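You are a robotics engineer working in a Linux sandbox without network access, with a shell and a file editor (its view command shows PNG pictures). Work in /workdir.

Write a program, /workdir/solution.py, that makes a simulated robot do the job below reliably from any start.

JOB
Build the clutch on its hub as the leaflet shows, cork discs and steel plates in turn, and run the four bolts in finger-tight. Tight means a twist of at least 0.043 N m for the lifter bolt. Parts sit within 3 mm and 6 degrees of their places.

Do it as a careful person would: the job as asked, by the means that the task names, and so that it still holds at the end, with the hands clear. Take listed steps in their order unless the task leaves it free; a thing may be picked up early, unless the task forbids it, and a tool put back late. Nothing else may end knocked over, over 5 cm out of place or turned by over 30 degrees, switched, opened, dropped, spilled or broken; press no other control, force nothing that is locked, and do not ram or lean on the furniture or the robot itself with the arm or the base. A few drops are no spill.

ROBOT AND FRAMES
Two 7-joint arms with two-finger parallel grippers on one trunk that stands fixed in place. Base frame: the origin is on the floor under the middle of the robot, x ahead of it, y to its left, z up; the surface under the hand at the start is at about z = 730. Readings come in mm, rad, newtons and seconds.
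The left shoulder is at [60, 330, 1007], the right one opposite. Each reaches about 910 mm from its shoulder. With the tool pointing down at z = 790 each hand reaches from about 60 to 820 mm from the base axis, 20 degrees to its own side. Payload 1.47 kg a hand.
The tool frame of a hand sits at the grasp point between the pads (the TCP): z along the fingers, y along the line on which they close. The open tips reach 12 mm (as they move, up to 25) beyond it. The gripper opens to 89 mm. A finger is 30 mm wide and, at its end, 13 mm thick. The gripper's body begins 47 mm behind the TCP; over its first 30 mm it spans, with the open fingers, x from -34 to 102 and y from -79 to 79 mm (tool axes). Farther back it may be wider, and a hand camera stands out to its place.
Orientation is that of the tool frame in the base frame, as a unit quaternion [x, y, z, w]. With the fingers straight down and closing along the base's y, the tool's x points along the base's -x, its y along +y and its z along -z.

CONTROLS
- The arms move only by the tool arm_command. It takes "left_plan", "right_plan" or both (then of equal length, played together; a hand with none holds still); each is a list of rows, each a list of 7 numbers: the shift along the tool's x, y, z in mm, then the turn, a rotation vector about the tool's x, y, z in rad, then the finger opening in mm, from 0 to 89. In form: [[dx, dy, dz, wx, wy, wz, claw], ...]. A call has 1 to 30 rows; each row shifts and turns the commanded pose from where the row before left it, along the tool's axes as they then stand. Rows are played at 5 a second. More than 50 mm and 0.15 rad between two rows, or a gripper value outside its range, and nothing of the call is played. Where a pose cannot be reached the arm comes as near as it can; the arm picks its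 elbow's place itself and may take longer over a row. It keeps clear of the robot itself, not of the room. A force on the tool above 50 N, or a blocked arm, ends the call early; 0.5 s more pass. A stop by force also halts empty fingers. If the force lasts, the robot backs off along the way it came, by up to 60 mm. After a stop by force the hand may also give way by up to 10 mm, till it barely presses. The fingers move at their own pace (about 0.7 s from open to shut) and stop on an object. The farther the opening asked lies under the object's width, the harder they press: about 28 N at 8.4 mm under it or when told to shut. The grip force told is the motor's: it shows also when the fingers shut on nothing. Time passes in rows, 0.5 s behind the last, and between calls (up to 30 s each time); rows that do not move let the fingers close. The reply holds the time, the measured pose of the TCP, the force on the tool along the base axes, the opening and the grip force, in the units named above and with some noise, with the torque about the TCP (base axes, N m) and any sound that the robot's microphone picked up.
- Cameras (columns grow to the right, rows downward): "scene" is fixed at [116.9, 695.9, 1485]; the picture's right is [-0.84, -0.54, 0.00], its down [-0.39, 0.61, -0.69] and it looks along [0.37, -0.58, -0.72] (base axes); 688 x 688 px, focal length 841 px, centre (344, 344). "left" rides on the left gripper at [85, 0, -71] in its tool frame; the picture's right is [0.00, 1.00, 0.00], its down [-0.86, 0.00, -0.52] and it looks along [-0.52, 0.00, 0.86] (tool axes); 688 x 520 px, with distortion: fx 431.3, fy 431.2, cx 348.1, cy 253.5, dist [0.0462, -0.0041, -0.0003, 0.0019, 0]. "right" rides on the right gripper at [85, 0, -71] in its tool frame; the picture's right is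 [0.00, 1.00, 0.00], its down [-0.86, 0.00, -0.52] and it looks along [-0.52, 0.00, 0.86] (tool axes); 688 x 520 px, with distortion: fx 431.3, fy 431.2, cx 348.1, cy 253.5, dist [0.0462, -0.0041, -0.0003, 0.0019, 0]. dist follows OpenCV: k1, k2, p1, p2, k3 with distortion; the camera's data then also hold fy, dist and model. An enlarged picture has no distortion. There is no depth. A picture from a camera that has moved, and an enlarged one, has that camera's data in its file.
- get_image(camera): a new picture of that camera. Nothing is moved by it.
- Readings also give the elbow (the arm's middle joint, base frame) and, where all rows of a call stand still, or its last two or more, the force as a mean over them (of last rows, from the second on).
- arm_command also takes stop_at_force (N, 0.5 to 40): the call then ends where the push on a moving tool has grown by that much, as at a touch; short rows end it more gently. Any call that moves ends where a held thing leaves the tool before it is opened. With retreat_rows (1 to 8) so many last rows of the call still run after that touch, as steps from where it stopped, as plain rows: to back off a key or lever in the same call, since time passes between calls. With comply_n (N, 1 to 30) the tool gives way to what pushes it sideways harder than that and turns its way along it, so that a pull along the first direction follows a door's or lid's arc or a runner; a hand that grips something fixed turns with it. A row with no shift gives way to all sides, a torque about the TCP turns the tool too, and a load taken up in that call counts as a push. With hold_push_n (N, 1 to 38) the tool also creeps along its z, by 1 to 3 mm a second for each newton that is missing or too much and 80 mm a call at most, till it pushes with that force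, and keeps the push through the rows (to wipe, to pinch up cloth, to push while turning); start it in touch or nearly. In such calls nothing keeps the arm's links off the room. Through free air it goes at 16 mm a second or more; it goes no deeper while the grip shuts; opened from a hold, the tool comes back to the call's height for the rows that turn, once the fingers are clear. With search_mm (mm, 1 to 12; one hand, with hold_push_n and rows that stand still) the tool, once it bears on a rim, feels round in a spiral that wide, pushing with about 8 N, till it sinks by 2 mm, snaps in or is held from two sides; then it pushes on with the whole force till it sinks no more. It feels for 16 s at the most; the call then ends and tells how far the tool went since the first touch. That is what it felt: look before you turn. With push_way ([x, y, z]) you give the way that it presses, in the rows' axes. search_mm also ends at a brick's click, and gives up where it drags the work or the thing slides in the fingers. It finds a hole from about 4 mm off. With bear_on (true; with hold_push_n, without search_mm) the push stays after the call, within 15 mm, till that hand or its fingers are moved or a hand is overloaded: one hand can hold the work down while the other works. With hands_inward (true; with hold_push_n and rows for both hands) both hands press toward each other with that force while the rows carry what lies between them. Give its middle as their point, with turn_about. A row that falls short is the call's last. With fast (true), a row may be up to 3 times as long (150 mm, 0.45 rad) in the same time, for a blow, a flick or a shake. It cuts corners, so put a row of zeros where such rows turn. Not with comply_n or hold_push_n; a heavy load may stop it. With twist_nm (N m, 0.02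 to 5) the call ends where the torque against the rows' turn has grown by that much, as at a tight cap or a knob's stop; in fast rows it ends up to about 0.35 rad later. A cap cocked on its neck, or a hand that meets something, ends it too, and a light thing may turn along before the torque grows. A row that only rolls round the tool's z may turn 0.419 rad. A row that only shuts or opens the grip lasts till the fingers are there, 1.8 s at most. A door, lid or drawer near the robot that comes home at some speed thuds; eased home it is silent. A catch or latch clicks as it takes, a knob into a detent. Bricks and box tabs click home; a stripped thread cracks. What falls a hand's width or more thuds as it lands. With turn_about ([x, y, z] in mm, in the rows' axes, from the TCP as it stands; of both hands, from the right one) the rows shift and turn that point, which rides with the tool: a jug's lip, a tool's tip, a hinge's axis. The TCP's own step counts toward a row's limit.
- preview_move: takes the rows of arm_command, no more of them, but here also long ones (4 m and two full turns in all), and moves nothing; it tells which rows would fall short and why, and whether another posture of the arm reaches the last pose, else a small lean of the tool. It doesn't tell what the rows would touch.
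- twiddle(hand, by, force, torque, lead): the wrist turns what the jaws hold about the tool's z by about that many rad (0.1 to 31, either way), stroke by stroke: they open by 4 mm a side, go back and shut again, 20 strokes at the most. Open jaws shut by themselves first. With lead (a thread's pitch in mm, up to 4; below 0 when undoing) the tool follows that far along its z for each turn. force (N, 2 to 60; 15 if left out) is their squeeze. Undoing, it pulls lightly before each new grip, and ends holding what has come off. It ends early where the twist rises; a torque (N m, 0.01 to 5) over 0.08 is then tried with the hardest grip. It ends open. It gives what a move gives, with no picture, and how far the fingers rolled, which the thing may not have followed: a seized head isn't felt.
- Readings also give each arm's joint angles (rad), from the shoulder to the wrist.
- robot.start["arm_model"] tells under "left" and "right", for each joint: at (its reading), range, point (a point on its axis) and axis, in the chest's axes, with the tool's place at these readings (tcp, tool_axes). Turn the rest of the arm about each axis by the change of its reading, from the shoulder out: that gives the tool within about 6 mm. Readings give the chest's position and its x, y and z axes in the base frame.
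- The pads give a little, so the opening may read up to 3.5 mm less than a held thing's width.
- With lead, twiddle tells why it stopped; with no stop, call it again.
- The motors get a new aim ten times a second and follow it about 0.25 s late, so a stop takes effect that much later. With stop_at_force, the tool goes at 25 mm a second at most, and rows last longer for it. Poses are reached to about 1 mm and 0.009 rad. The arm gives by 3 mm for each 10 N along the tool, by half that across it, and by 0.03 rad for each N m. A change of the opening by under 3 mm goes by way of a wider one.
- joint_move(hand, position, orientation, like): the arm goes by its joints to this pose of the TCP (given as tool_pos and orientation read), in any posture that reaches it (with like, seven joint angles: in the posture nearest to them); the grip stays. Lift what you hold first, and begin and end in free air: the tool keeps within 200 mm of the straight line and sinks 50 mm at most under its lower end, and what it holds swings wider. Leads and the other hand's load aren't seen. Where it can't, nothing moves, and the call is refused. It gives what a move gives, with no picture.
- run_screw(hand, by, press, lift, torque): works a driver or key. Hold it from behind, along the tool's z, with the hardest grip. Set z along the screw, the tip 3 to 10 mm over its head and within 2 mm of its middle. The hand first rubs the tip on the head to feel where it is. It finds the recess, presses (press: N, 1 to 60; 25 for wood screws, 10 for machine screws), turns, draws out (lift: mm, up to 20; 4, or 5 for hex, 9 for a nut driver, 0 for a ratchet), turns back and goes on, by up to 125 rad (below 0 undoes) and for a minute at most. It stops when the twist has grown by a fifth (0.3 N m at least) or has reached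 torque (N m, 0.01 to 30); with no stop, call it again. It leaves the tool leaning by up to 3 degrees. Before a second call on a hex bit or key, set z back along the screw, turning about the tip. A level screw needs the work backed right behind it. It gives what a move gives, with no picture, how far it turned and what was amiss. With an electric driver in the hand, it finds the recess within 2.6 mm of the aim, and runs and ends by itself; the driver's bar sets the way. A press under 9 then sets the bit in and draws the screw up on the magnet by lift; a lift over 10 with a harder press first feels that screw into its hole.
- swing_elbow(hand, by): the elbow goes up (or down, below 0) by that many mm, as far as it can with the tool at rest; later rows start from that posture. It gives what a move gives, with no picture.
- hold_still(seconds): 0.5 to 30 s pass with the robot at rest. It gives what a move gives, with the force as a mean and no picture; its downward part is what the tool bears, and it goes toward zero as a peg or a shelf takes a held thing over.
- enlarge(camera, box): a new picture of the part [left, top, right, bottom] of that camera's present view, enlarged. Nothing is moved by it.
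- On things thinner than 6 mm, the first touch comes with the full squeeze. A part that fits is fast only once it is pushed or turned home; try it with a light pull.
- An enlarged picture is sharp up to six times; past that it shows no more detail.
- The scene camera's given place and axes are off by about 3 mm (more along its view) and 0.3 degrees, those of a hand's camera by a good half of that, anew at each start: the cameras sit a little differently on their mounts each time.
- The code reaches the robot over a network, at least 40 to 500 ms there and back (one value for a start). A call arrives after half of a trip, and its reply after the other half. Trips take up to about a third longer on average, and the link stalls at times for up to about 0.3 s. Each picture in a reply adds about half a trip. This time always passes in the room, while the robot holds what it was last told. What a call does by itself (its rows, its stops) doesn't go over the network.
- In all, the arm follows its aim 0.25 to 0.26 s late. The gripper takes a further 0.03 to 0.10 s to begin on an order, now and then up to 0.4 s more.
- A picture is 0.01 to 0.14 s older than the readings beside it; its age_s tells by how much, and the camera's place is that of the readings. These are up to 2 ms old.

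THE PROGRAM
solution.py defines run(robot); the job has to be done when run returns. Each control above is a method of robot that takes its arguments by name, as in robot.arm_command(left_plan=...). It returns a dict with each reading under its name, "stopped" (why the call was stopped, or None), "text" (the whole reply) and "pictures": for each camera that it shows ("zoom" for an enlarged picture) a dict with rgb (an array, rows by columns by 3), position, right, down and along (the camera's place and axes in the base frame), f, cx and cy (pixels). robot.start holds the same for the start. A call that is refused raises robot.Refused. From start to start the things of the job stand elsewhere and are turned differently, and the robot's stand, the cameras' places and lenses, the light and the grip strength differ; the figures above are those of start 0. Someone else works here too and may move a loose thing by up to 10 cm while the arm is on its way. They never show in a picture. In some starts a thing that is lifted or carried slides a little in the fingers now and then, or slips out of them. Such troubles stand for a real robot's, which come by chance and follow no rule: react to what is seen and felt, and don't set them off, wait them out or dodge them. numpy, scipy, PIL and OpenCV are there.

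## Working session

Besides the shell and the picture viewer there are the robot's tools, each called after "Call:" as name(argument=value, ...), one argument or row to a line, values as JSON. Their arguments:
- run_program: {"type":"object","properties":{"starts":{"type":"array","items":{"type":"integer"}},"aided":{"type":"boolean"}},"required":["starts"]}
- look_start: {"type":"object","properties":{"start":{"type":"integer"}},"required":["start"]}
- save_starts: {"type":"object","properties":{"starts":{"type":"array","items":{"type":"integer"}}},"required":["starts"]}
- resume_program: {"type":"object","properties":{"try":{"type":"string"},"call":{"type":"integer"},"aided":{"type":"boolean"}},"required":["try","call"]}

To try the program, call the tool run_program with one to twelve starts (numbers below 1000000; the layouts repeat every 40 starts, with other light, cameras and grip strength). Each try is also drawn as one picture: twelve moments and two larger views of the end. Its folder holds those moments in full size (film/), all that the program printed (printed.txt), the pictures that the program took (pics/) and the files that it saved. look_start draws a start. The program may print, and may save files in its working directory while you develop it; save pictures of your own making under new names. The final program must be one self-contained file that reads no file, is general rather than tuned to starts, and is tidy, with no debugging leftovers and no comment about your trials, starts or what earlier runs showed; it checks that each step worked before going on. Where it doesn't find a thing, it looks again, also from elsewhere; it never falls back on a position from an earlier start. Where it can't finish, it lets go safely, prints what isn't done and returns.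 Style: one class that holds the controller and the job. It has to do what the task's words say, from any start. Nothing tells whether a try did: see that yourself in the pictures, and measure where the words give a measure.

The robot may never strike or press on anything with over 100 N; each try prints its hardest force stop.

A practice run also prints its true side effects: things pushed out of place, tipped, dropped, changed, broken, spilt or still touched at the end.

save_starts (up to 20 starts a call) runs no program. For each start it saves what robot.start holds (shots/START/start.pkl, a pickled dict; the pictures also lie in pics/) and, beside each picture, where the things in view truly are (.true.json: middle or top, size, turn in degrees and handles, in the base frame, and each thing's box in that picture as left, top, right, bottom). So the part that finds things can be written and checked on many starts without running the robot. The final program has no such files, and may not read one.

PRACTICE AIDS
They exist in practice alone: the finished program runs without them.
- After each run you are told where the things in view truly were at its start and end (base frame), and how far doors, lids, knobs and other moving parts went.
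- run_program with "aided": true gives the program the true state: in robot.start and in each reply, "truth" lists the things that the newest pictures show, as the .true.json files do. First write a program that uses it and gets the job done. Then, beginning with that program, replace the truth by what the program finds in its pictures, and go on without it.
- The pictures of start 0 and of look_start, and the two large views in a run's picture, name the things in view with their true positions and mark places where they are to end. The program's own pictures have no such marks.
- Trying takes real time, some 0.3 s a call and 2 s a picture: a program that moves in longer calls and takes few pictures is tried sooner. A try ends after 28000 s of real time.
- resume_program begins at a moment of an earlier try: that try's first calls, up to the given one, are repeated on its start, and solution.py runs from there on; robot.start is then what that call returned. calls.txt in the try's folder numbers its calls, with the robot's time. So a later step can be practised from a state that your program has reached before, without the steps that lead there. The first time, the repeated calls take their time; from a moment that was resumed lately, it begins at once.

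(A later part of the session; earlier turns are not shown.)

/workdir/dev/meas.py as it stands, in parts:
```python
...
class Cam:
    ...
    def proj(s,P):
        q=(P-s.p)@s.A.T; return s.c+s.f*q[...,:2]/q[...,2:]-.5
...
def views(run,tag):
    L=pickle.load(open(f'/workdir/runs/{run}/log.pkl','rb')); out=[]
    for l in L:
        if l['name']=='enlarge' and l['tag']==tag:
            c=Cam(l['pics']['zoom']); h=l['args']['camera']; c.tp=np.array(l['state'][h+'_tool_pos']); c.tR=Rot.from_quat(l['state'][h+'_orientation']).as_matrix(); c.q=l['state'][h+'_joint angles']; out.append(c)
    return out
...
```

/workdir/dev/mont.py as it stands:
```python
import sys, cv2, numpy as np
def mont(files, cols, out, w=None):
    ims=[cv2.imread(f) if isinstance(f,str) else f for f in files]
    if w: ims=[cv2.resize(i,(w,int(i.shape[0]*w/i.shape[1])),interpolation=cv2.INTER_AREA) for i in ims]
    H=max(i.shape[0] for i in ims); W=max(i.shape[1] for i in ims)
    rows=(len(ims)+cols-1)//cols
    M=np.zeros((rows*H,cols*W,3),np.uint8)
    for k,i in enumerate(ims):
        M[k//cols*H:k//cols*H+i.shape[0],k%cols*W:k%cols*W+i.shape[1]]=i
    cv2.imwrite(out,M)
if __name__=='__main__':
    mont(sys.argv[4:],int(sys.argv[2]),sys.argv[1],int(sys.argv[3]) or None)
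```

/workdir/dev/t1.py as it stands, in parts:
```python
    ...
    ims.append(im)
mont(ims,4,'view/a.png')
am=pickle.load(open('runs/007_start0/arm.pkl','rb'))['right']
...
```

Call:
run_program(
  starts=[0,2,3,6,8,9,12,15,20,21,22,23],
  aided=true,
)

```text
start 0: the program ran to its end; ended at 28 s after 50 calls; force stops 0; side effects: none; picture: runs/012_start0/film.png
truly, at the start (base frame, mm): cork clutch disc middle [474.0, 383.0, 744.0], turned 106.0 degrees; steel clutch plate middle [481.0, -411.0, 741.0], turned -176.0 degrees; cork clutch disc middle [396.0, 196.0, 744.0], turned 178.0 degrees; steel clutch plate middle [370.0, -107.0, 738.0], turned -40.0 degrees; cork clutch disc middle [597.0, 355.0, 741.0], turned -44.0 degrees; steel clutch plate middle [563.0, -309.0, 741.0], turned -100.0 degrees; cork clutch disc middle [503.0, 240.0, 744.0], turned -172.0 degrees; gold pressure plate middle [418.0, -262.0, 749.0], turned 74.0 degrees; blue coil spring middle [515.0, -84.0, 741.0], turned -16.0 degrees; blue coil spring middle [641.0, -110.0, 747.0], turned 123.0 degrees; blue coil spring middle [672.0, 117.0, 741.0], turned -106.0 degrees; blue coil spring middle [618.0, 57.0, 747.0], turned -165.0 degrees; star plate middle [493.0, 38.0, 743.0], turned 93.0 degrees; lifter bolt middle [718.0, -96.0, 741.0], turned 109.0 degrees; lifter bolt middle [332.0, 49.0, 741.0], turned 38.0 degrees; lifter bolt middle [709.0, -281.0, 741.0], turned 83.0 degrees
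truly, at the end (base frame, mm): cork clutch disc middle [474.0, 383.0, 744.0], turned 106.0 degrees; steel clutch plate middle [481.0, -411.0, 741.0], turned -176.0 degrees; cork clutch disc middle [396.0, 196.0, 744.0], turned 178.0 degrees; steel clutch plate middle [370.0, -107.0, 738.0], turned -40.0 degrees; cork clutch disc middle [597.0, 355.0, 741.0], turned -44.0 degrees; steel clutch plate middle [563.0, -309.0, 741.0], turned -100.0 degrees; cork clutch disc middle [503.0, 240.0, 744.0], turned -172.0 degrees; gold pressure plate middle [418.0, -262.0, 749.0], turned 74.0 degrees; blue coil spring middle [515.0, -84.0, 741.0], turned -16.0 degrees; blue coil spring middle [641.0, -110.0, 747.0], turned 123.0 degrees; blue coil spring middle [672.0, 117.0, 741.0], turned -106.0 degrees; blue coil spring middle [618.0, 57.0, 747.0], turned -165.0 degrees; star plate middle [493.0, 38.0, 743.0], turned 93.0 degrees; lifter bolt middle [718.0, -96.0, 741.0], turned 109.0 degrees; lifter bolt middle [332.0, 49.0, 741.0], turned 38.0 degrees; lifter bolt middle [709.0, -281.0, 741.0], turned 83.0 degrees

start 2: the program ran to its end; ended at 46 s after 50 calls; force stops 0; side effects: none; picture: runs/012_start2/film.png
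truly, at the start (base frame, mm): cork clutch disc middle [577.0, 321.0, 744.0], turned -1.0 degrees; steel clutch plate middle [450.0, -231.0, 740.0], turned 147.0 degrees; cork clutch disc middle [598.0, 193.0, 744.0], turned -76.0 degrees; steel clutch plate middle [460.0, -377.0, 741.0], turned 15.0 degrees; cork clutch disc middle [775.0, 375.0, 739.0], turned 9.0 degrees; steel clutch plate middle [616.0, -164.0, 741.0], turned 92.0 degrees; cork clutch disc middle [700.0, 293.0, 744.0], turned 43.0 degrees; gold pressure plate middle [609.0, -308.0, 747.0], turned -87.0 degrees; blue coil spring middle [779.0, -188.0, 741.0], turned -140.0 degrees; blue coil spring middle [564.0, 80.0, 741.0], turned -49.0 degrees; blue coil spring middle [438.0, 82.0, 741.0], turned 180.0 degrees; blue coil spring middle [609.0, -33.0, 738.0], turned -91.0 degrees; star plate middle [495.0, -108.0, 739.0], turned 126.0 degrees; lifter bolt middle [707.0, -135.0, 736.0], turned 167.0 degrees; lifter bolt middle [799.0, -249.0, 741.0], turned -11.0 degrees; lifter bolt middle [788.0, -104.0, 741.0], turned 1.0 degrees
truly, at the end (base frame, mm): cork clutch disc middle [577.0, 321.0, 744.0], turned -1.0 degrees; steel clutch plate middle [450.0, -231.0, 740.0], turned 147.0 degrees; cork clutch disc middle [598.0, 193.0, 744.0], turned -76.0 degrees; steel clutch plate middle [460.0, -377.0, 741.0], turned 15.0 degrees; cork clutch disc middle [775.0, 375.0, 739.0], turned 9.0 degrees; steel clutch plate middle [616.0, -164.0, 741.0], turned 92.0 degrees; cork clutch disc middle [700.0, 293.0, 744.0], turned 43.0 degrees; gold pressure plate middle [609.0, -308.0, 747.0], turned -87.0 degrees; blue coil spring middle [779.0, -188.0, 741.0], turned -140.0 degrees; blue coil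 spring middle [564.0, 80.0, 741.0], turned -49.0 degrees; blue coil spring middle [438.0, 82.0, 741.0], turned 180.0 degrees; blue coil spring middle [609.0, -33.0, 738.0], turned -91.0 degrees; star plate middle [495.0, -108.0, 739.0], turned 126.0 degrees; lifter bolt middle [707.0, -135.0, 736.0], turned 167.0 degrees; lifter bolt middle [799.0, -249.0, 741.0], turned -11.0 degrees; lifter bolt middle [788.0, -104.0, 741.0], turned 1.0 degrees

start 3: the program ran to its end; ended at 32 s after 50 calls; force stops 0; side effects: none; picture: runs/012_start3/film.png
truly, at the start (base frame, mm): cork clutch disc middle [406.0, 358.0, 738.0], turned -126.0 degrees; steel clutch plate middle [344.0, 1.0, 737.0], turned 56.0 degrees; cork clutch disc middle [316.0, 153.0, 741.0], turned -10.0 degrees; steel clutch plate middle [555.0, -438.0, 741.0], turned 13.0 degrees; cork clutch disc middle [309.0, -21.0, 739.0], turned 81.0 degrees; steel clutch plate middle [376.0, -467.0, 740.0], turned -121.0 degrees; cork clutch disc middle [512.0, 123.0, 744.0], turned -49.0 degrees; gold pressure plate middle [384.0, -310.0, 749.0], turned -24.0 degrees; blue coil spring middle [468.0, -137.0, 741.0], turned 44.0 degrees; blue coil spring middle [626.0, -205.0, 741.0], turned 70.0 degrees; blue coil spring middle [619.0, 93.0, 741.0], turned -12.0 degrees; blue coil spring middle [539.0, -35.0, 747.0], turned -131.0 degrees; star plate middle [539.0, -254.0, 746.0], turned -4.0 degrees; lifter bolt middle [633.0, 200.0, 741.0], turned 17.0 degrees; lifter bolt middle [478.0, -48.0, 741.0], turned -142.0 degrees; lifter bolt middle [342.0, -176.0, 740.0], turned -57.0 degrees
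truly, at the end (base frame, mm): cork clutch disc middle [406.0, 358.0, 738.0], turned -126.0 degrees; steel clutch plate middle [344.0, 1.0, 737.0], turned 56.0 degrees; cork clutch disc middle [316.0, 153.0, 741.0], turned -10.0 degrees; steel clutch plate middle [555.0, -438.0, 741.0], turned 13.0 degrees; cork clutch disc middle [309.0, -21.0, 739.0], turned 81.0 degrees; steel clutch plate middle [376.0, -467.0, 740.0], turned -121.0 degrees; cork clutch disc middle [512.0, 123.0, 744.0], turned -49.0 degrees; gold pressure plate middle [384.0, -310.0, 749.0], turned -24.0 degrees; blue coil spring middle [468.0, -137.0, 741.0], turned 44.0 degrees; blue coil spring middle [626.0, -205.0, 741.0], turned 70.0 degrees; blue coil spring middle [619.0, 93.0, 741.0], turned -12.0 degrees; blue coil spring middle [539.0, -35.0, 747.0], turned -131.0 degrees; star plate middle [539.0, -254.0, 746.0], turned -4.0 degrees; lifter bolt middle [397.0, -112.0, 749.0], turned -144.0 degrees; lifter bolt middle [633.0, 200.0, 741.0], turned 17.0 degrees; lifter bolt middle [478.0, -48.0, 741.0], turned -142.0 degrees

start 6: the program ran to its end; ended at 31 s after 50 calls; force stops 0; side effects: none; picture: runs/012_start6/film.png
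truly, at the start (base frame, mm): cork clutch disc middle [554.0, 251.0, 744.0], turned -32.0 degrees; steel clutch plate middle [602.0, -234.0, 744.0], turned -151.0 degrees; cork clutch disc middle [448.0, 148.0, 740.0], turned 36.0 degrees; steel clutch plate middle [679.0, -243.0, 745.0], turned 14.0 degrees; cork clutch disc middle [643.0, 384.0, 739.0], turned 126.0 degrees; steel clutch plate middle [735.0, -219.0, 742.0], turned 9.0 degrees; cork clutch disc middle [638.0, 129.0, 743.0], turned -134.0 degrees; gold pressure plate middle [723.0, -446.0, 745.0], turned 52.0 degrees; blue coil spring middle [602.0, -90.0, 741.0], turned -5.0 degrees; blue coil spring middle [522.0, 64.0, 738.0], turned -180.0 degrees; blue coil spring middle [766.0, -54.0, 747.0], turned -44.0 degrees; star plate middle [569.0, -277.0, 748.0], turned 64.0 degrees; lifter bolt middle [751.0, 62.0, 746.0], turned -104.0 degrees; lifter bolt middle [506.0, -85.0, 749.0], turned -131.0 degrees; lifter bolt middle [460.0, -117.0, 741.0], turned 76.0 degrees; ribbed drain board middle [590.0, 243.0, 736.0], turned -90.0 degrees
truly, at the end (base frame, mm): cork clutch disc middle [554.0, 251.0, 744.0], turned -32.0 degrees; steel clutch plate middle [602.0, -234.0, 744.0], turned -151.0 degrees; cork clutch disc middle [448.0, 148.0, 740.0], turned 36.0 degrees; steel clutch plate middle [679.0, -243.0, 745.0], turned 14.0 degrees; cork clutch disc middle [643.0, 384.0, 739.0], turned 126.0 degrees; steel clutch plate middle [735.0, -219.0, 742.0], turned 9.0 degrees; cork clutch disc middle [638.0, 129.0, 743.0], turned -134.0 degrees; gold pressure plate middle [723.0, -446.0, 745.0], turned 52.0 degrees; blue coil spring middle [602.0, -90.0, 741.0], turned -5.0 degrees; blue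 coil spring middle [522.0, 64.0, 738.0], turned -180.0 degrees; blue coil spring middle [766.0, -54.0, 747.0], turned -44.0 degrees; star plate middle [569.0, -277.0, 748.0], turned 64.0 degrees; lifter bolt middle [751.0, 62.0, 746.0], turned -104.0 degrees; lifter bolt middle [506.0, -85.0, 749.0], turned -131.0 degrees; lifter bolt middle [460.0, -117.0, 741.0], turned 76.0 degrees; ribbed drain board middle [619.0, -318.0, 736.0], turned -89.0 degrees

start 8: the program ran to its end; ended at 36 s after 50 calls; force stops 0; side effects: none; picture: runs/012_start8/film.png
truly, at the start (base frame, mm): cork clutch disc middle [553.0, 146.0, 744.0], turned 45.0 degrees; steel clutch plate middle [293.0, -39.0, 738.0], turned 121.0 degrees; cork clutch disc middle [375.0, 208.0, 744.0], turned -26.0 degrees; steel clutch plate middle [340.0, -320.0, 744.0], turned 79.0 degrees; cork clutch disc middle [512.0, 266.0, 741.0], turned -45.0 degrees; steel clutch plate middle [533.0, -547.0, 738.0], turned 36.0 degrees; cork clutch disc middle [558.0, -3.0, 745.0], turned 33.0 degrees; gold pressure plate middle [370.0, -484.0, 749.0], turned -71.0 degrees; blue coil spring middle [462.0, -130.0, 738.0], turned -90.0 degrees; blue coil spring middle [627.0, -290.0, 741.0], turned 145.0 degrees; blue coil spring middle [289.0, -233.0, 741.0], turned 55.0 degrees; blue coil spring middle [607.0, -161.0, 747.0], turned -74.0 degrees; star plate middle [430.0, 9.0, 739.0], turned 110.0 degrees; lifter bolt middle [562.0, -106.0, 746.0], turned -135.0 degrees; lifter bolt middle [427.0, -48.0, 741.0], turned 133.0 degrees; lifter bolt middle [442.0, -122.0, 740.0], turned -63.0 degrees
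truly, at the end (base frame, mm): cork clutch disc middle [553.0, 146.0, 744.0], turned 45.0 degrees; steel clutch plate middle [293.0, -39.0, 738.0], turned 121.0 degrees; cork clutch disc middle [375.0, 208.0, 744.0], turned -26.0 degrees; steel clutch plate middle [340.0, -320.0, 744.0], turned 79.0 degrees; cork clutch disc middle [512.0, 266.0, 741.0], turned -45.0 degrees; steel clutch plate middle [533.0, -547.0, 738.0], turned 36.0 degrees; cork clutch disc middle [558.0, -3.0, 745.0], turned 33.0 degrees; gold pressure plate middle [370.0, -484.0, 749.0], turned -71.0 degrees; blue coil spring middle [462.0, -130.0, 738.0], turned -90.0 degrees; blue coil spring middle [627.0, -290.0, 741.0], turned 145.0 degrees; blue coil spring middle [289.0, -233.0, 741.0], turned 55.0 degrees; blue coil spring middle [607.0, -161.0, 747.0], turned -74.0 degrees; star plate middle [430.0, 9.0, 739.0], turned 110.0 degrees; lifter bolt middle [392.0, -172.0, 749.0], turned -9.0 degrees; lifter bolt middle [562.0, -106.0, 746.0], turned -135.0 degrees; lifter bolt middle [427.0, -48.0, 741.0], turned 133.0 degrees

start 9: the program ran to its end; ended at 43 s after 50 calls; force stops 0; side effects: none; picture: runs/012_start9/film.png
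truly, at the start (base frame, mm): cork clutch disc middle [434.0, 156.0, 744.0], turned -90.0 degrees; steel clutch plate middle [393.0, -123.0, 740.0], turned 73.0 degrees; cork clutch disc middle [526.0, -100.0, 744.0], turned -179.0 degrees; steel clutch plate middle [456.0, -203.0, 744.0], turned 63.0 degrees; cork clutch disc middle [514.0, 403.0, 735.0], turned -53.0 degrees; steel clutch plate middle [585.0, -410.0, 741.0], turned -120.0 degrees; cork clutch disc middle [436.0, 302.0, 744.0], turned -134.0 degrees; gold pressure plate middle [413.0, -247.0, 751.0], turned 48.0 degrees; blue coil spring middle [507.0, 14.0, 738.0], turned -90.0 degrees; blue coil spring middle [447.0, 11.0, 749.0], turned 99.0 degrees; blue coil spring middle [408.0, 14.0, 749.0], turned 105.0 degrees; blue coil spring middle [703.0, 28.0, 741.0], turned -75.0 degrees; star plate middle [553.0, -445.0, 739.0], turned -147.0 degrees; lifter bolt middle [686.0, 244.0, 741.0], turned 126.0 degrees; lifter bolt middle [376.0, -30.0, 749.0], turned -103.0 degrees; lifter bolt middle [336.0, 3.0, 741.0], turned -140.0 degrees
truly, at the end (base frame, mm): cork clutch disc middle [434.0, 156.0, 744.0], turned -90.0 degrees; steel clutch plate middle [393.0, -123.0, 740.0], turned 73.0 degrees; cork clutch disc middle [526.0, -100.0, 744.0], turned -179.0 degrees; steel clutch plate middle [456.0, -203.0, 744.0], turned 63.0 degrees; cork clutch disc middle [514.0, 403.0, 735.0], turned -53.0 degrees; steel clutch plate middle [585.0, -410.0, 741.0], turned -120.0 degrees; cork clutch disc middle [436.0, 302.0, 744.0], turned -134.0 degrees; gold pressure plate middle [413.0, -247.0, 751.0], turned 48.0 degrees; blue coil spring middle [507.0, 14.0, 738.0], turned -90.0 degrees;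 blue coil spring middle [447.0, 11.0, 749.0], turned 99.0 degrees; blue coil spring middle [408.0, 14.0, 749.0], turned 105.0 degrees; blue coil spring middle [703.0, 28.0, 741.0], turned -75.0 degrees; star plate middle [553.0, -445.0, 739.0], turned -147.0 degrees; lifter bolt middle [686.0, 244.0, 741.0], turned 126.0 degrees; lifter bolt middle [376.0, -30.0, 749.0], turned -103.0 degrees; lifter bolt middle [336.0, 3.0, 741.0], turned -140.0 degrees

start 12: the program ran to its end; ended at 39 s after 50 calls; force stops 0; side effects: none; picture: runs/012_start12/film.png
truly, at the start (base frame, mm): cork clutch disc middle [403.0, 189.0, 741.0], turned 101.0 degrees; steel clutch plate middle [636.0, -570.0, 744.0], turned -126.0 degrees; cork clutch disc middle [417.0, 47.0, 741.0], turned 10.0 degrees; steel clutch plate middle [398.0, -197.0, 740.0], turned -101.0 degrees; cork clutch disc middle [525.0, 171.0, 744.0], turned -41.0 degrees; steel clutch plate middle [396.0, -433.0, 738.0], turned -56.0 degrees; cork clutch disc middle [606.0, 37.0, 744.0], turned -51.0 degrees; gold pressure plate middle [432.0, -257.0, 750.0], turned 7.0 degrees; blue coil spring middle [769.0, 22.0, 741.0], turned -174.0 degrees; blue coil spring middle [671.0, -114.0, 747.0], turned 103.0 degrees; blue coil spring middle [750.0, -160.0, 741.0], turned -44.0 degrees; blue coil spring middle [532.0, -274.0, 741.0], turned -154.0 degrees; star plate middle [505.0, 11.0, 747.0], turned 167.0 degrees; lifter bolt middle [508.0, -135.0, 749.0], turned 139.0 degrees; lifter bolt middle [573.0, -227.0, 741.0], turned -144.0 degrees; lifter bolt middle [436.0, -73.0, 741.0], turned -31.0 degrees
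truly, at the end (base frame, mm): cork clutch disc middle [403.0, 189.0, 741.0], turned 101.0 degrees; steel clutch plate middle [636.0, -570.0, 744.0], turned -126.0 degrees; cork clutch disc middle [417.0, 47.0, 741.0], turned 10.0 degrees; steel clutch plate middle [398.0, -197.0, 740.0], turned -101.0 degrees; cork clutch disc middle [525.0, 171.0, 744.0], turned -41.0 degrees; steel clutch plate middle [396.0, -433.0, 738.0], turned -56.0 degrees; cork clutch disc middle [606.0, 37.0, 744.0], turned -51.0 degrees; gold pressure plate middle [432.0, -257.0, 750.0], turned 7.0 degrees; blue coil spring middle [769.0, 22.0, 741.0], turned -174.0 degrees; blue coil spring middle [671.0, -114.0, 747.0], turned 103.0 degrees; blue coil spring middle [750.0, -160.0, 741.0], turned -44.0 degrees; blue coil spring middle [532.0, -274.0, 741.0], turned -154.0 degrees; star plate middle [505.0, 11.0, 747.0], turned 167.0 degrees; lifter bolt middle [508.0, -135.0, 749.0], turned 139.0 degrees; lifter bolt middle [573.0, -227.0, 741.0], turned -144.0 degrees; lifter bolt middle [436.0, -73.0, 741.0], turned -31.0 degrees

start 15: the program ran to its end; ended at 36 s after 50 calls; force stops 0; side effects: none; picture: runs/012_start15/film.png
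truly, at the start (base frame, mm): cork clutch disc middle [450.0, 309.0, 744.0], turned -63.0 degrees; steel clutch plate middle [482.0, 104.0, 740.0], turned 14.0 degrees; cork clutch disc middle [453.0, 124.0, 742.0], turned 27.0 degrees; steel clutch plate middle [613.0, -345.0, 738.0], turned -49.0 degrees; cork clutch disc middle [614.0, 332.0, 742.0], turned 57.0 degrees; steel clutch plate middle [616.0, -263.0, 738.0], turned -109.0 degrees; cork clutch disc middle [631.0, 186.0, 741.0], turned -84.0 degrees; gold pressure plate middle [424.0, -305.0, 747.0], turned -11.0 degrees; blue coil spring middle [689.0, 89.0, 741.0], turned -8.0 degrees; blue coil spring middle [464.0, -136.0, 741.0], turned 70.0 degrees; blue coil spring middle [334.0, 37.0, 741.0], turned -45.0 degrees; blue coil spring middle [679.0, -102.0, 741.0], turned 74.0 degrees; star plate middle [337.0, -42.0, 734.0], turned -172.0 degrees; lifter bolt middle [319.0, 174.0, 741.0], turned 40.0 degrees; lifter bolt middle [631.0, -33.0, 746.0], turned 68.0 degrees; lifter bolt middle [649.0, 5.0, 746.0], turned -57.0 degrees
truly, at the end (base frame, mm): cork clutch disc middle [450.0, 309.0, 744.0], turned -63.0 degrees; steel clutch plate middle [482.0, 104.0, 740.0], turned 14.0 degrees; cork clutch disc middle [453.0, 124.0, 742.0], turned 27.0 degrees; steel clutch plate middle [613.0, -345.0, 738.0], turned -49.0 degrees; cork clutch disc middle [614.0, 332.0, 742.0], turned 57.0 degrees; steel clutch plate middle [616.0, -263.0, 738.0], turned -109.0 degrees; cork clutch disc middle [631.0, 186.0, 741.0], turned -84.0 degrees; gold pressure plate middle [424.0, -305.0, 747.0], turned -11.0 degrees; blue coil spring middle [689.0, 89.0, 741.0], turned -8.0 degrees; blue coil spring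 middle [464.0, -136.0, 741.0], turned 70.0 degrees; blue coil spring middle [334.0, 37.0, 741.0], turned -45.0 degrees; blue coil spring middle [679.0, -102.0, 741.0], turned 74.0 degrees; star plate middle [337.0, -42.0, 734.0], turned -172.0 degrees; lifter bolt middle [319.0, 174.0, 741.0], turned 40.0 degrees; lifter bolt middle [631.0, -33.0, 746.0], turned 68.0 degrees; lifter bolt middle [649.0, 5.0, 746.0], turned -57.0 degrees

start 20: the program ran to its end; ended at 45 s after 50 calls; force stops 0; side effects: none; picture: runs/012_start20/film.png
truly, at the start (base frame, mm): cork clutch disc middle [270.0, 249.0, 741.0], turned 115.0 degrees; steel clutch plate middle [261.0, -503.0, 738.0], turned -147.0 degrees; cork clutch disc middle [308.0, 54.0, 744.0], turned 37.0 degrees; steel clutch plate middle [320.0, -395.0, 744.0], turned 147.0 degrees; cork clutch disc middle [448.0, 284.0, 741.0], turned -89.0 degrees; steel clutch plate middle [262.0, -450.0, 744.0], turned 16.0 degrees; cork clutch disc middle [509.0, 79.0, 744.0], turned 34.0 degrees; gold pressure plate middle [286.0, -466.0, 752.0], turned 145.0 degrees; blue coil spring middle [245.0, -228.0, 741.0], turned 178.0 degrees; blue coil spring middle [528.0, -63.0, 747.0], turned -140.0 degrees; blue coil spring middle [237.0, -90.0, 741.0], turned 127.0 degrees; blue coil spring middle [408.0, -96.0, 738.0], turned 89.0 degrees; star plate middle [433.0, -288.0, 747.0], turned 173.0 degrees; lifter bolt middle [367.0, -177.0, 749.0], turned 1.0 degrees; lifter bolt middle [576.0, -157.0, 741.0], turned 89.0 degrees; lifter bolt middle [408.0, -198.0, 736.0], turned 83.0 degrees
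truly, at the end (base frame, mm): cork clutch disc middle [270.0, 249.0, 741.0], turned 115.0 degrees; steel clutch plate middle [261.0, -503.0, 738.0], turned -147.0 degrees; cork clutch disc middle [308.0, 54.0, 744.0], turned 37.0 degrees; steel clutch plate middle [320.0, -395.0, 744.0], turned 147.0 degrees; cork clutch disc middle [448.0, 284.0, 741.0], turned -89.0 degrees; steel clutch plate middle [262.0, -450.0, 744.0], turned 16.0 degrees; cork clutch disc middle [509.0, 79.0, 744.0], turned 34.0 degrees; gold pressure plate middle [286.0, -466.0, 752.0], turned 145.0 degrees; blue coil spring middle [245.0, -228.0, 741.0], turned 178.0 degrees; blue coil spring middle [528.0, -63.0, 747.0], turned -140.0 degrees; blue coil spring middle [237.0, -90.0, 741.0], turned 127.0 degrees; blue coil spring middle [408.0, -96.0, 738.0], turned 89.0 degrees; star plate middle [433.0, -288.0, 747.0], turned 173.0 degrees; lifter bolt middle [367.0, -177.0, 749.0], turned 1.0 degrees; lifter bolt middle [576.0, -157.0, 741.0], turned 89.0 degrees; lifter bolt middle [408.0, -198.0, 736.0], turned 83.0 degrees

start 21: the program ran to its end; ended at 29 s after 50 calls; force stops 0; side effects: none; picture: runs/012_start21/film.png
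truly, at the start (base frame, mm): cork clutch disc middle [462.0, 275.0, 739.0], turned -93.0 degrees; steel clutch plate middle [694.0, -297.0, 739.0], turned 175.0 degrees; cork clutch disc middle [541.0, 164.0, 744.0], turned -143.0 degrees; steel clutch plate middle [531.0, -347.0, 744.0], turned 78.0 degrees; cork clutch disc middle [670.0, 362.0, 743.0], turned 50.0 degrees; steel clutch plate middle [662.0, -274.0, 745.0], turned -25.0 degrees; cork clutch disc middle [709.0, 196.0, 742.0], turned -142.0 degrees; gold pressure plate middle [529.0, -186.0, 747.0], turned 1.0 degrees; blue coil spring middle [650.0, -117.0, 747.0], turned 18.0 degrees; blue coil spring middle [807.0, 43.0, 741.0], turned 5.0 degrees; blue coil spring middle [496.0, -44.0, 749.0], turned -56.0 degrees; blue coil spring middle [798.0, -152.0, 741.0], turned 56.0 degrees; star plate middle [425.0, -338.0, 745.0], turned -44.0 degrees; lifter bolt middle [641.0, -58.0, 746.0], turned -3.0 degrees; lifter bolt middle [755.0, -85.0, 746.0], turned 54.0 degrees; lifter bolt middle [436.0, -20.0, 741.0], turned -51.0 degrees
truly, at the end (base frame, mm): cork clutch disc middle [462.0, 275.0, 739.0], turned -93.0 degrees; steel clutch plate middle [694.0, -297.0, 739.0], turned 175.0 degrees; cork clutch disc middle [541.0, 164.0, 744.0], turned -143.0 degrees; steel clutch plate middle [531.0, -347.0, 744.0], turned 78.0 degrees; cork clutch disc middle [670.0, 362.0, 743.0], turned 50.0 degrees; steel clutch plate middle [662.0, -274.0, 745.0], turned -25.0 degrees; cork clutch disc middle [709.0, 196.0, 742.0], turned -142.0 degrees; gold pressure plate middle [529.0, -186.0, 747.0], turned 1.0 degrees; blue coil spring middle [650.0, -117.0, 747.0], turned 18.0 degrees; blue coil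 spring middle [807.0, 43.0, 741.0], turned 5.0 degrees; blue coil spring middle [798.0, -152.0, 741.0], turned 56.0 degrees; star plate middle [425.0, -338.0, 745.0], turned -44.0 degrees; lifter bolt middle [641.0, -58.0, 746.0], turned -3.0 degrees; lifter bolt middle [755.0, -85.0, 746.0], turned 54.0 degrees; lifter bolt middle [436.0, -20.0, 741.0], turned -51.0 degrees; lifter bolt middle [701.0, -106.0, 746.0], turned -180.0 degrees

start 22: the program ran to its end; ended at 38 s after 50 calls; force stops 0; side effects: none; picture: runs/012_start22/film.png
truly, at the start (base frame, mm): cork clutch disc middle [348.0, 194.0, 744.0], turned -15.0 degrees; steel clutch plate middle [406.0, -289.0, 744.0], turned -27.0 degrees; cork clutch disc middle [453.0, 127.0, 744.0], turned -13.0 degrees; steel clutch plate middle [411.0, -270.0, 747.0], turned -62.0 degrees; cork clutch disc middle [458.0, 343.0, 739.0], turned -173.0 degrees; steel clutch plate middle [417.0, -294.0, 745.0], turned -12.0 degrees; cork clutch disc middle [681.0, 254.0, 731.0], turned -155.0 degrees; gold pressure plate middle [477.0, -481.0, 744.0], turned 132.0 degrees; blue coil spring middle [622.0, -223.0, 741.0], turned 28.0 degrees; blue coil spring middle [450.0, -104.0, 741.0], turned 109.0 degrees; blue coil spring middle [299.0, -157.0, 741.0], turned 146.0 degrees; blue coil spring middle [646.0, -405.0, 741.0], turned 107.0 degrees; star plate middle [589.0, 25.0, 740.0], turned -56.0 degrees; lifter bolt middle [328.0, 8.0, 741.0], turned -158.0 degrees; lifter bolt middle [448.0, -170.0, 741.0], turned 51.0 degrees; lifter bolt middle [269.0, -110.0, 741.0], turned -79.0 degrees
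truly, at the end (base frame, mm): cork clutch disc middle [348.0, 194.0, 744.0], turned -15.0 degrees; steel clutch plate middle [406.0, -289.0, 744.0], turned -27.0 degrees; cork clutch disc middle [453.0, 127.0, 744.0], turned -13.0 degrees; steel clutch plate middle [411.0, -270.0, 747.0], turned -62.0 degrees; cork clutch disc middle [458.0, 343.0, 739.0], turned -173.0 degrees; steel clutch plate middle [417.0, -294.0, 745.0], turned -12.0 degrees; cork clutch disc middle [681.0, 254.0, 731.0], turned -155.0 degrees; gold pressure plate middle [477.0, -481.0, 744.0], turned 132.0 degrees; blue coil spring middle [622.0, -223.0, 741.0], turned 28.0 degrees; blue coil spring middle [450.0, -104.0, 741.0], turned 109.0 degrees; blue coil spring middle [299.0, -157.0, 741.0], turned 146.0 degrees; blue coil spring middle [646.0, -405.0, 741.0], turned 107.0 degrees; star plate middle [589.0, 25.0, 740.0], turned -56.0 degrees; lifter bolt middle [328.0, 8.0, 741.0], turned -158.0 degrees; lifter bolt middle [448.0, -170.0, 741.0], turned 51.0 degrees; lifter bolt middle [269.0, -110.0, 741.0], turned -79.0 degrees

start 23: the program ran to its end; ended at 41 s after 50 calls; force stops 0; side effects: none; picture: runs/012_start23/film.png
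truly, at the start (base frame, mm): cork clutch disc middle [648.0, 359.0, 739.0], turned 47.0 degrees; steel clutch plate middle [408.0, -401.0, 740.0], turned 136.0 degrees; cork clutch disc middle [387.0, 313.0, 744.0], turned 98.0 degrees; steel clutch plate middle [416.0, -379.0, 745.0], turned 17.0 degrees; cork clutch disc middle [516.0, 410.0, 735.0], turned -50.0 degrees; steel clutch plate middle [439.0, -256.0, 743.0], turned 135.0 degrees; cork clutch disc middle [554.0, 255.0, 744.0], turned 52.0 degrees; gold pressure plate middle [590.0, -318.0, 749.0], turned 95.0 degrees; blue coil spring middle [694.0, -28.0, 741.0], turned 147.0 degrees; blue coil spring middle [665.0, 158.0, 741.0], turned 39.0 degrees; blue coil spring middle [681.0, 112.0, 741.0], turned -170.0 degrees; blue coil spring middle [321.0, 41.0, 741.0], turned 106.0 degrees; star plate middle [487.0, -335.0, 745.0], turned -127.0 degrees; lifter bolt middle [321.0, 139.0, 741.0], turned -72.0 degrees; lifter bolt middle [339.0, 7.0, 740.0], turned 152.0 degrees; lifter bolt middle [395.0, -86.0, 749.0], turned -42.0 degrees
truly, at the end (base frame, mm): cork clutch disc middle [648.0, 359.0, 739.0], turned 47.0 degrees; steel clutch plate middle [408.0, -401.0, 740.0], turned 136.0 degrees; cork clutch disc middle [387.0, 313.0, 744.0], turned 98.0 degrees; steel clutch plate middle [416.0, -379.0, 745.0], turned 17.0 degrees; cork clutch disc middle [516.0, 410.0, 735.0], turned -50.0 degrees; steel clutch plate middle [439.0, -256.0, 743.0], turned 135.0 degrees; cork clutch disc middle [554.0, 255.0, 744.0], turned 52.0 degrees; gold pressure plate middle [590.0, -318.0, 749.0], turned 95.0 degrees; blue coil spring middle [694.0, -28.0, 741.0], turned 147.0 degrees; blue coil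 spring middle [665.0, 158.0, 741.0], turned 39.0 degrees; blue coil spring middle [681.0, 112.0, 741.0], turned -170.0 degrees; blue coil spring middle [321.0, 41.0, 741.0], turned 106.0 degrees; star plate middle [487.0, -335.0, 745.0], turned -127.0 degrees; lifter bolt middle [321.0, 139.0, 741.0], turned -72.0 degrees; lifter bolt middle [339.0, 7.0, 740.0], turned 152.0 degrees; lifter bolt middle [395.0, -86.0, 749.0], turned -42.0 degrees
```

```bash
cd /workdir && cat runs/012_*/printed.txt | head; cat > dev/t2.py <<'E'
import pickle,cv2,sys,numpy as np
sys.path.insert(0,'dev')
from meas import *
from mont import mont
ims=[]
for s in sys.argv[1:]:
    V=pickle.load(open(f'runs/012_start{s}/views.pkl','rb'))
    X,Y=np.meshgrid(np.arange(950,180,-1.),np.arange(560,-700,-1.),indexing='ij'); P=np.dstack([X,Y,0*X+738]); best=np.full(X.shape,-9.); M=np.zeros(X.shape+(3,),np.uint8)
    for v in V:
        if v['tag']!='wide': continue
        v['rgb']=cv2.imdecode(v['png'],1); c=Cam(v); uv=c.proj(P).astype(np.float32); im=cv2.remap(c.rgb,uv[...,0],uv[...,1],cv2.INTER_LINEAR)
        u,w=uv[...,0],uv[...,1]; ok=(u>0)&(u<687)&(w>0)&(w<519)&~((w>315)&(abs(u-348)>150))
        d=c.p-P; sc=np.where(ok,d[...,2]/np.linalg.norm(d,axis=-1),-9); k=sc>best; M[k]=im[k]; best[k]=sc[k]
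    cv2.putText(M,s,(10,40),0,1.3,(0,255,255),2); ims.append(M)
mont(ims,2,'view/a.png',1000)
E
python3 dev/t2.py 2 3 6 8 9 12
```

```text
(no output)
```

View /workdir/view/a.png

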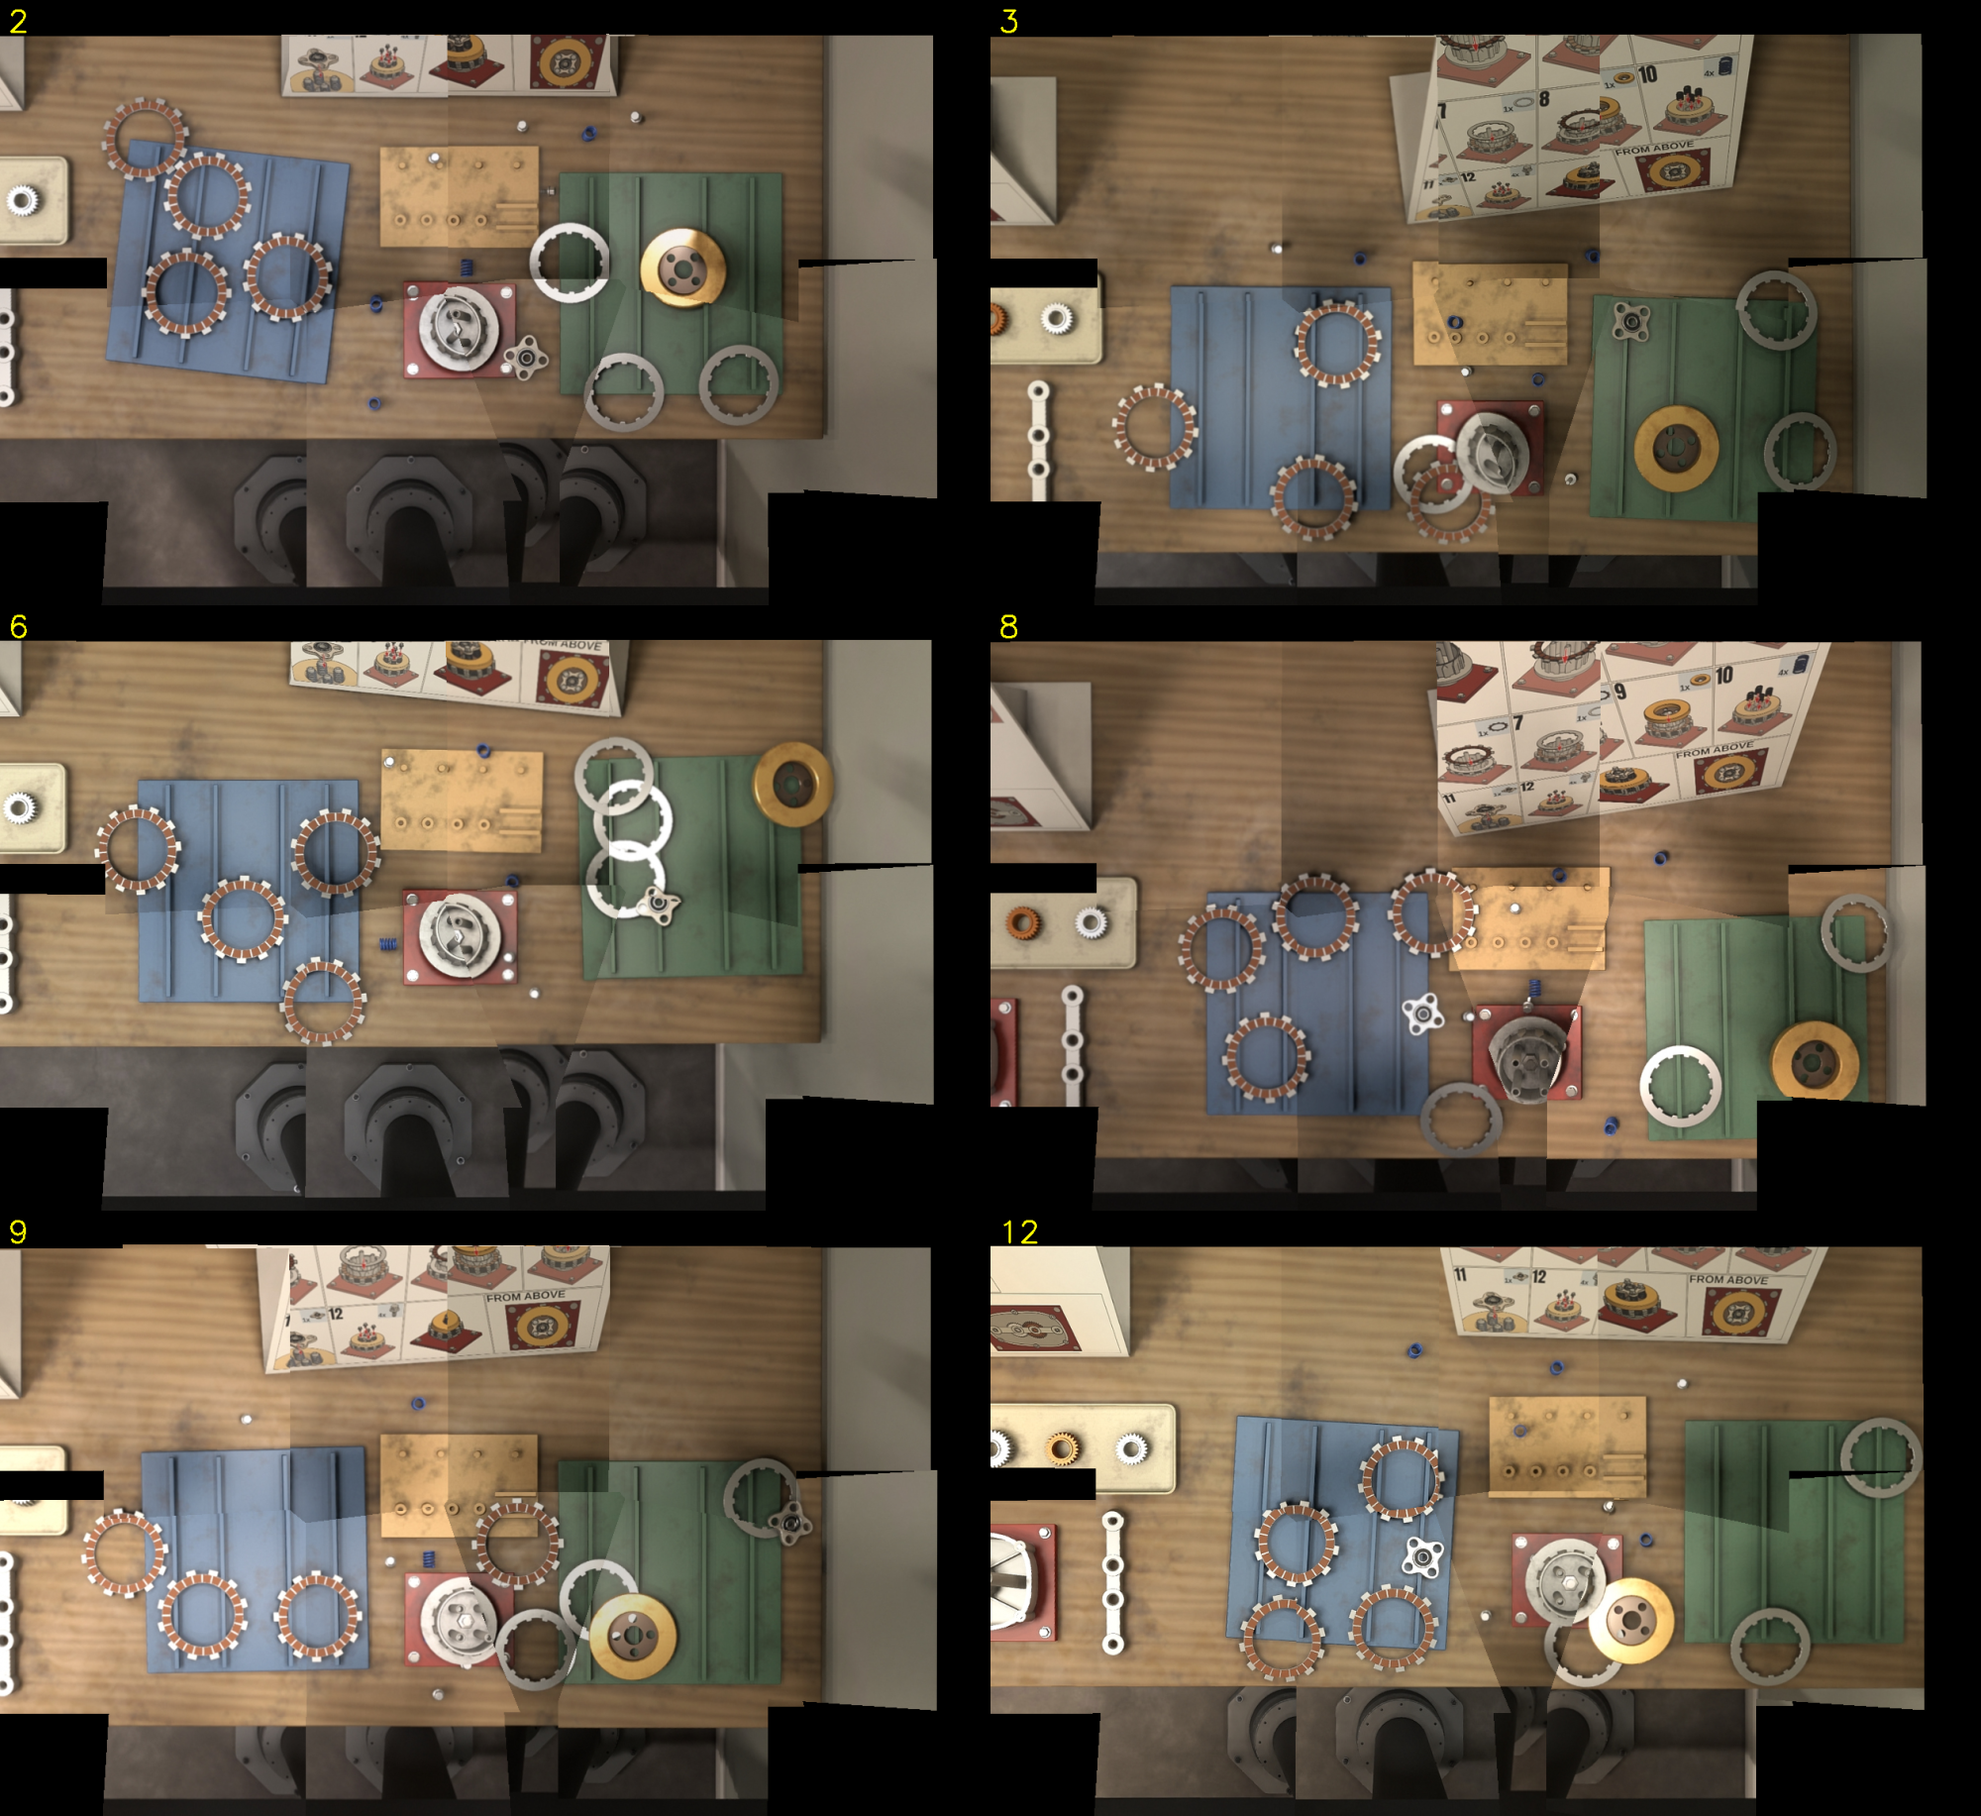

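```bash
cd /workdir && python3 - <<'E'
import sys; sys.path.insert(0,'dev')
from meas import *
from mont import mont
ims=[]
for t in ('cork','steel','gold','star','hub','bolt','spring'):
    V=views('005_start0',t); print(t,len(V),[ (v.rgb.shape,round(v.f)) for v in V])
    for v in (V[:1]+V[-1:] if t in('hub','bolt') else V[-1:]): ims.append(v.rgb[...,::-1].copy())
mont(ims,3,'view/a.png',660)
E
```

```text
cork 3 [((516, 688, 3), 801), ((516, 688, 3), 798), ((516, 688, 3), 796)]
steel 3 [((516, 688, 3), 948), ((516, 688, 3), 919), ((516, 688, 3), 919)]
gold 3 [((516, 688, 3), 919), ((516, 688, 3), 922), ((516, 688, 3), 922)]
star 3 [((516, 688, 3), 1624), ((516, 688, 3), 1624), ((516, 688, 3), 1160)]
hub 7 [((516, 688, 3), 810), ((516, 688, 3), 816), ((516, 688, 3), 816), ((516, 688, 3), 813), ((516, 688, 3), 813), ((516, 688, 3), 741), ((516, 688, 3), 743)]
bolt 3 [((516, 688, 3), 2318), ((516, 688, 3), 2338), ((516, 688, 3), 2344)]
spring 3 [((516, 688, 3), 2583), ((516, 688, 3), 2590), ((516, 688, 3), 2590)]
```

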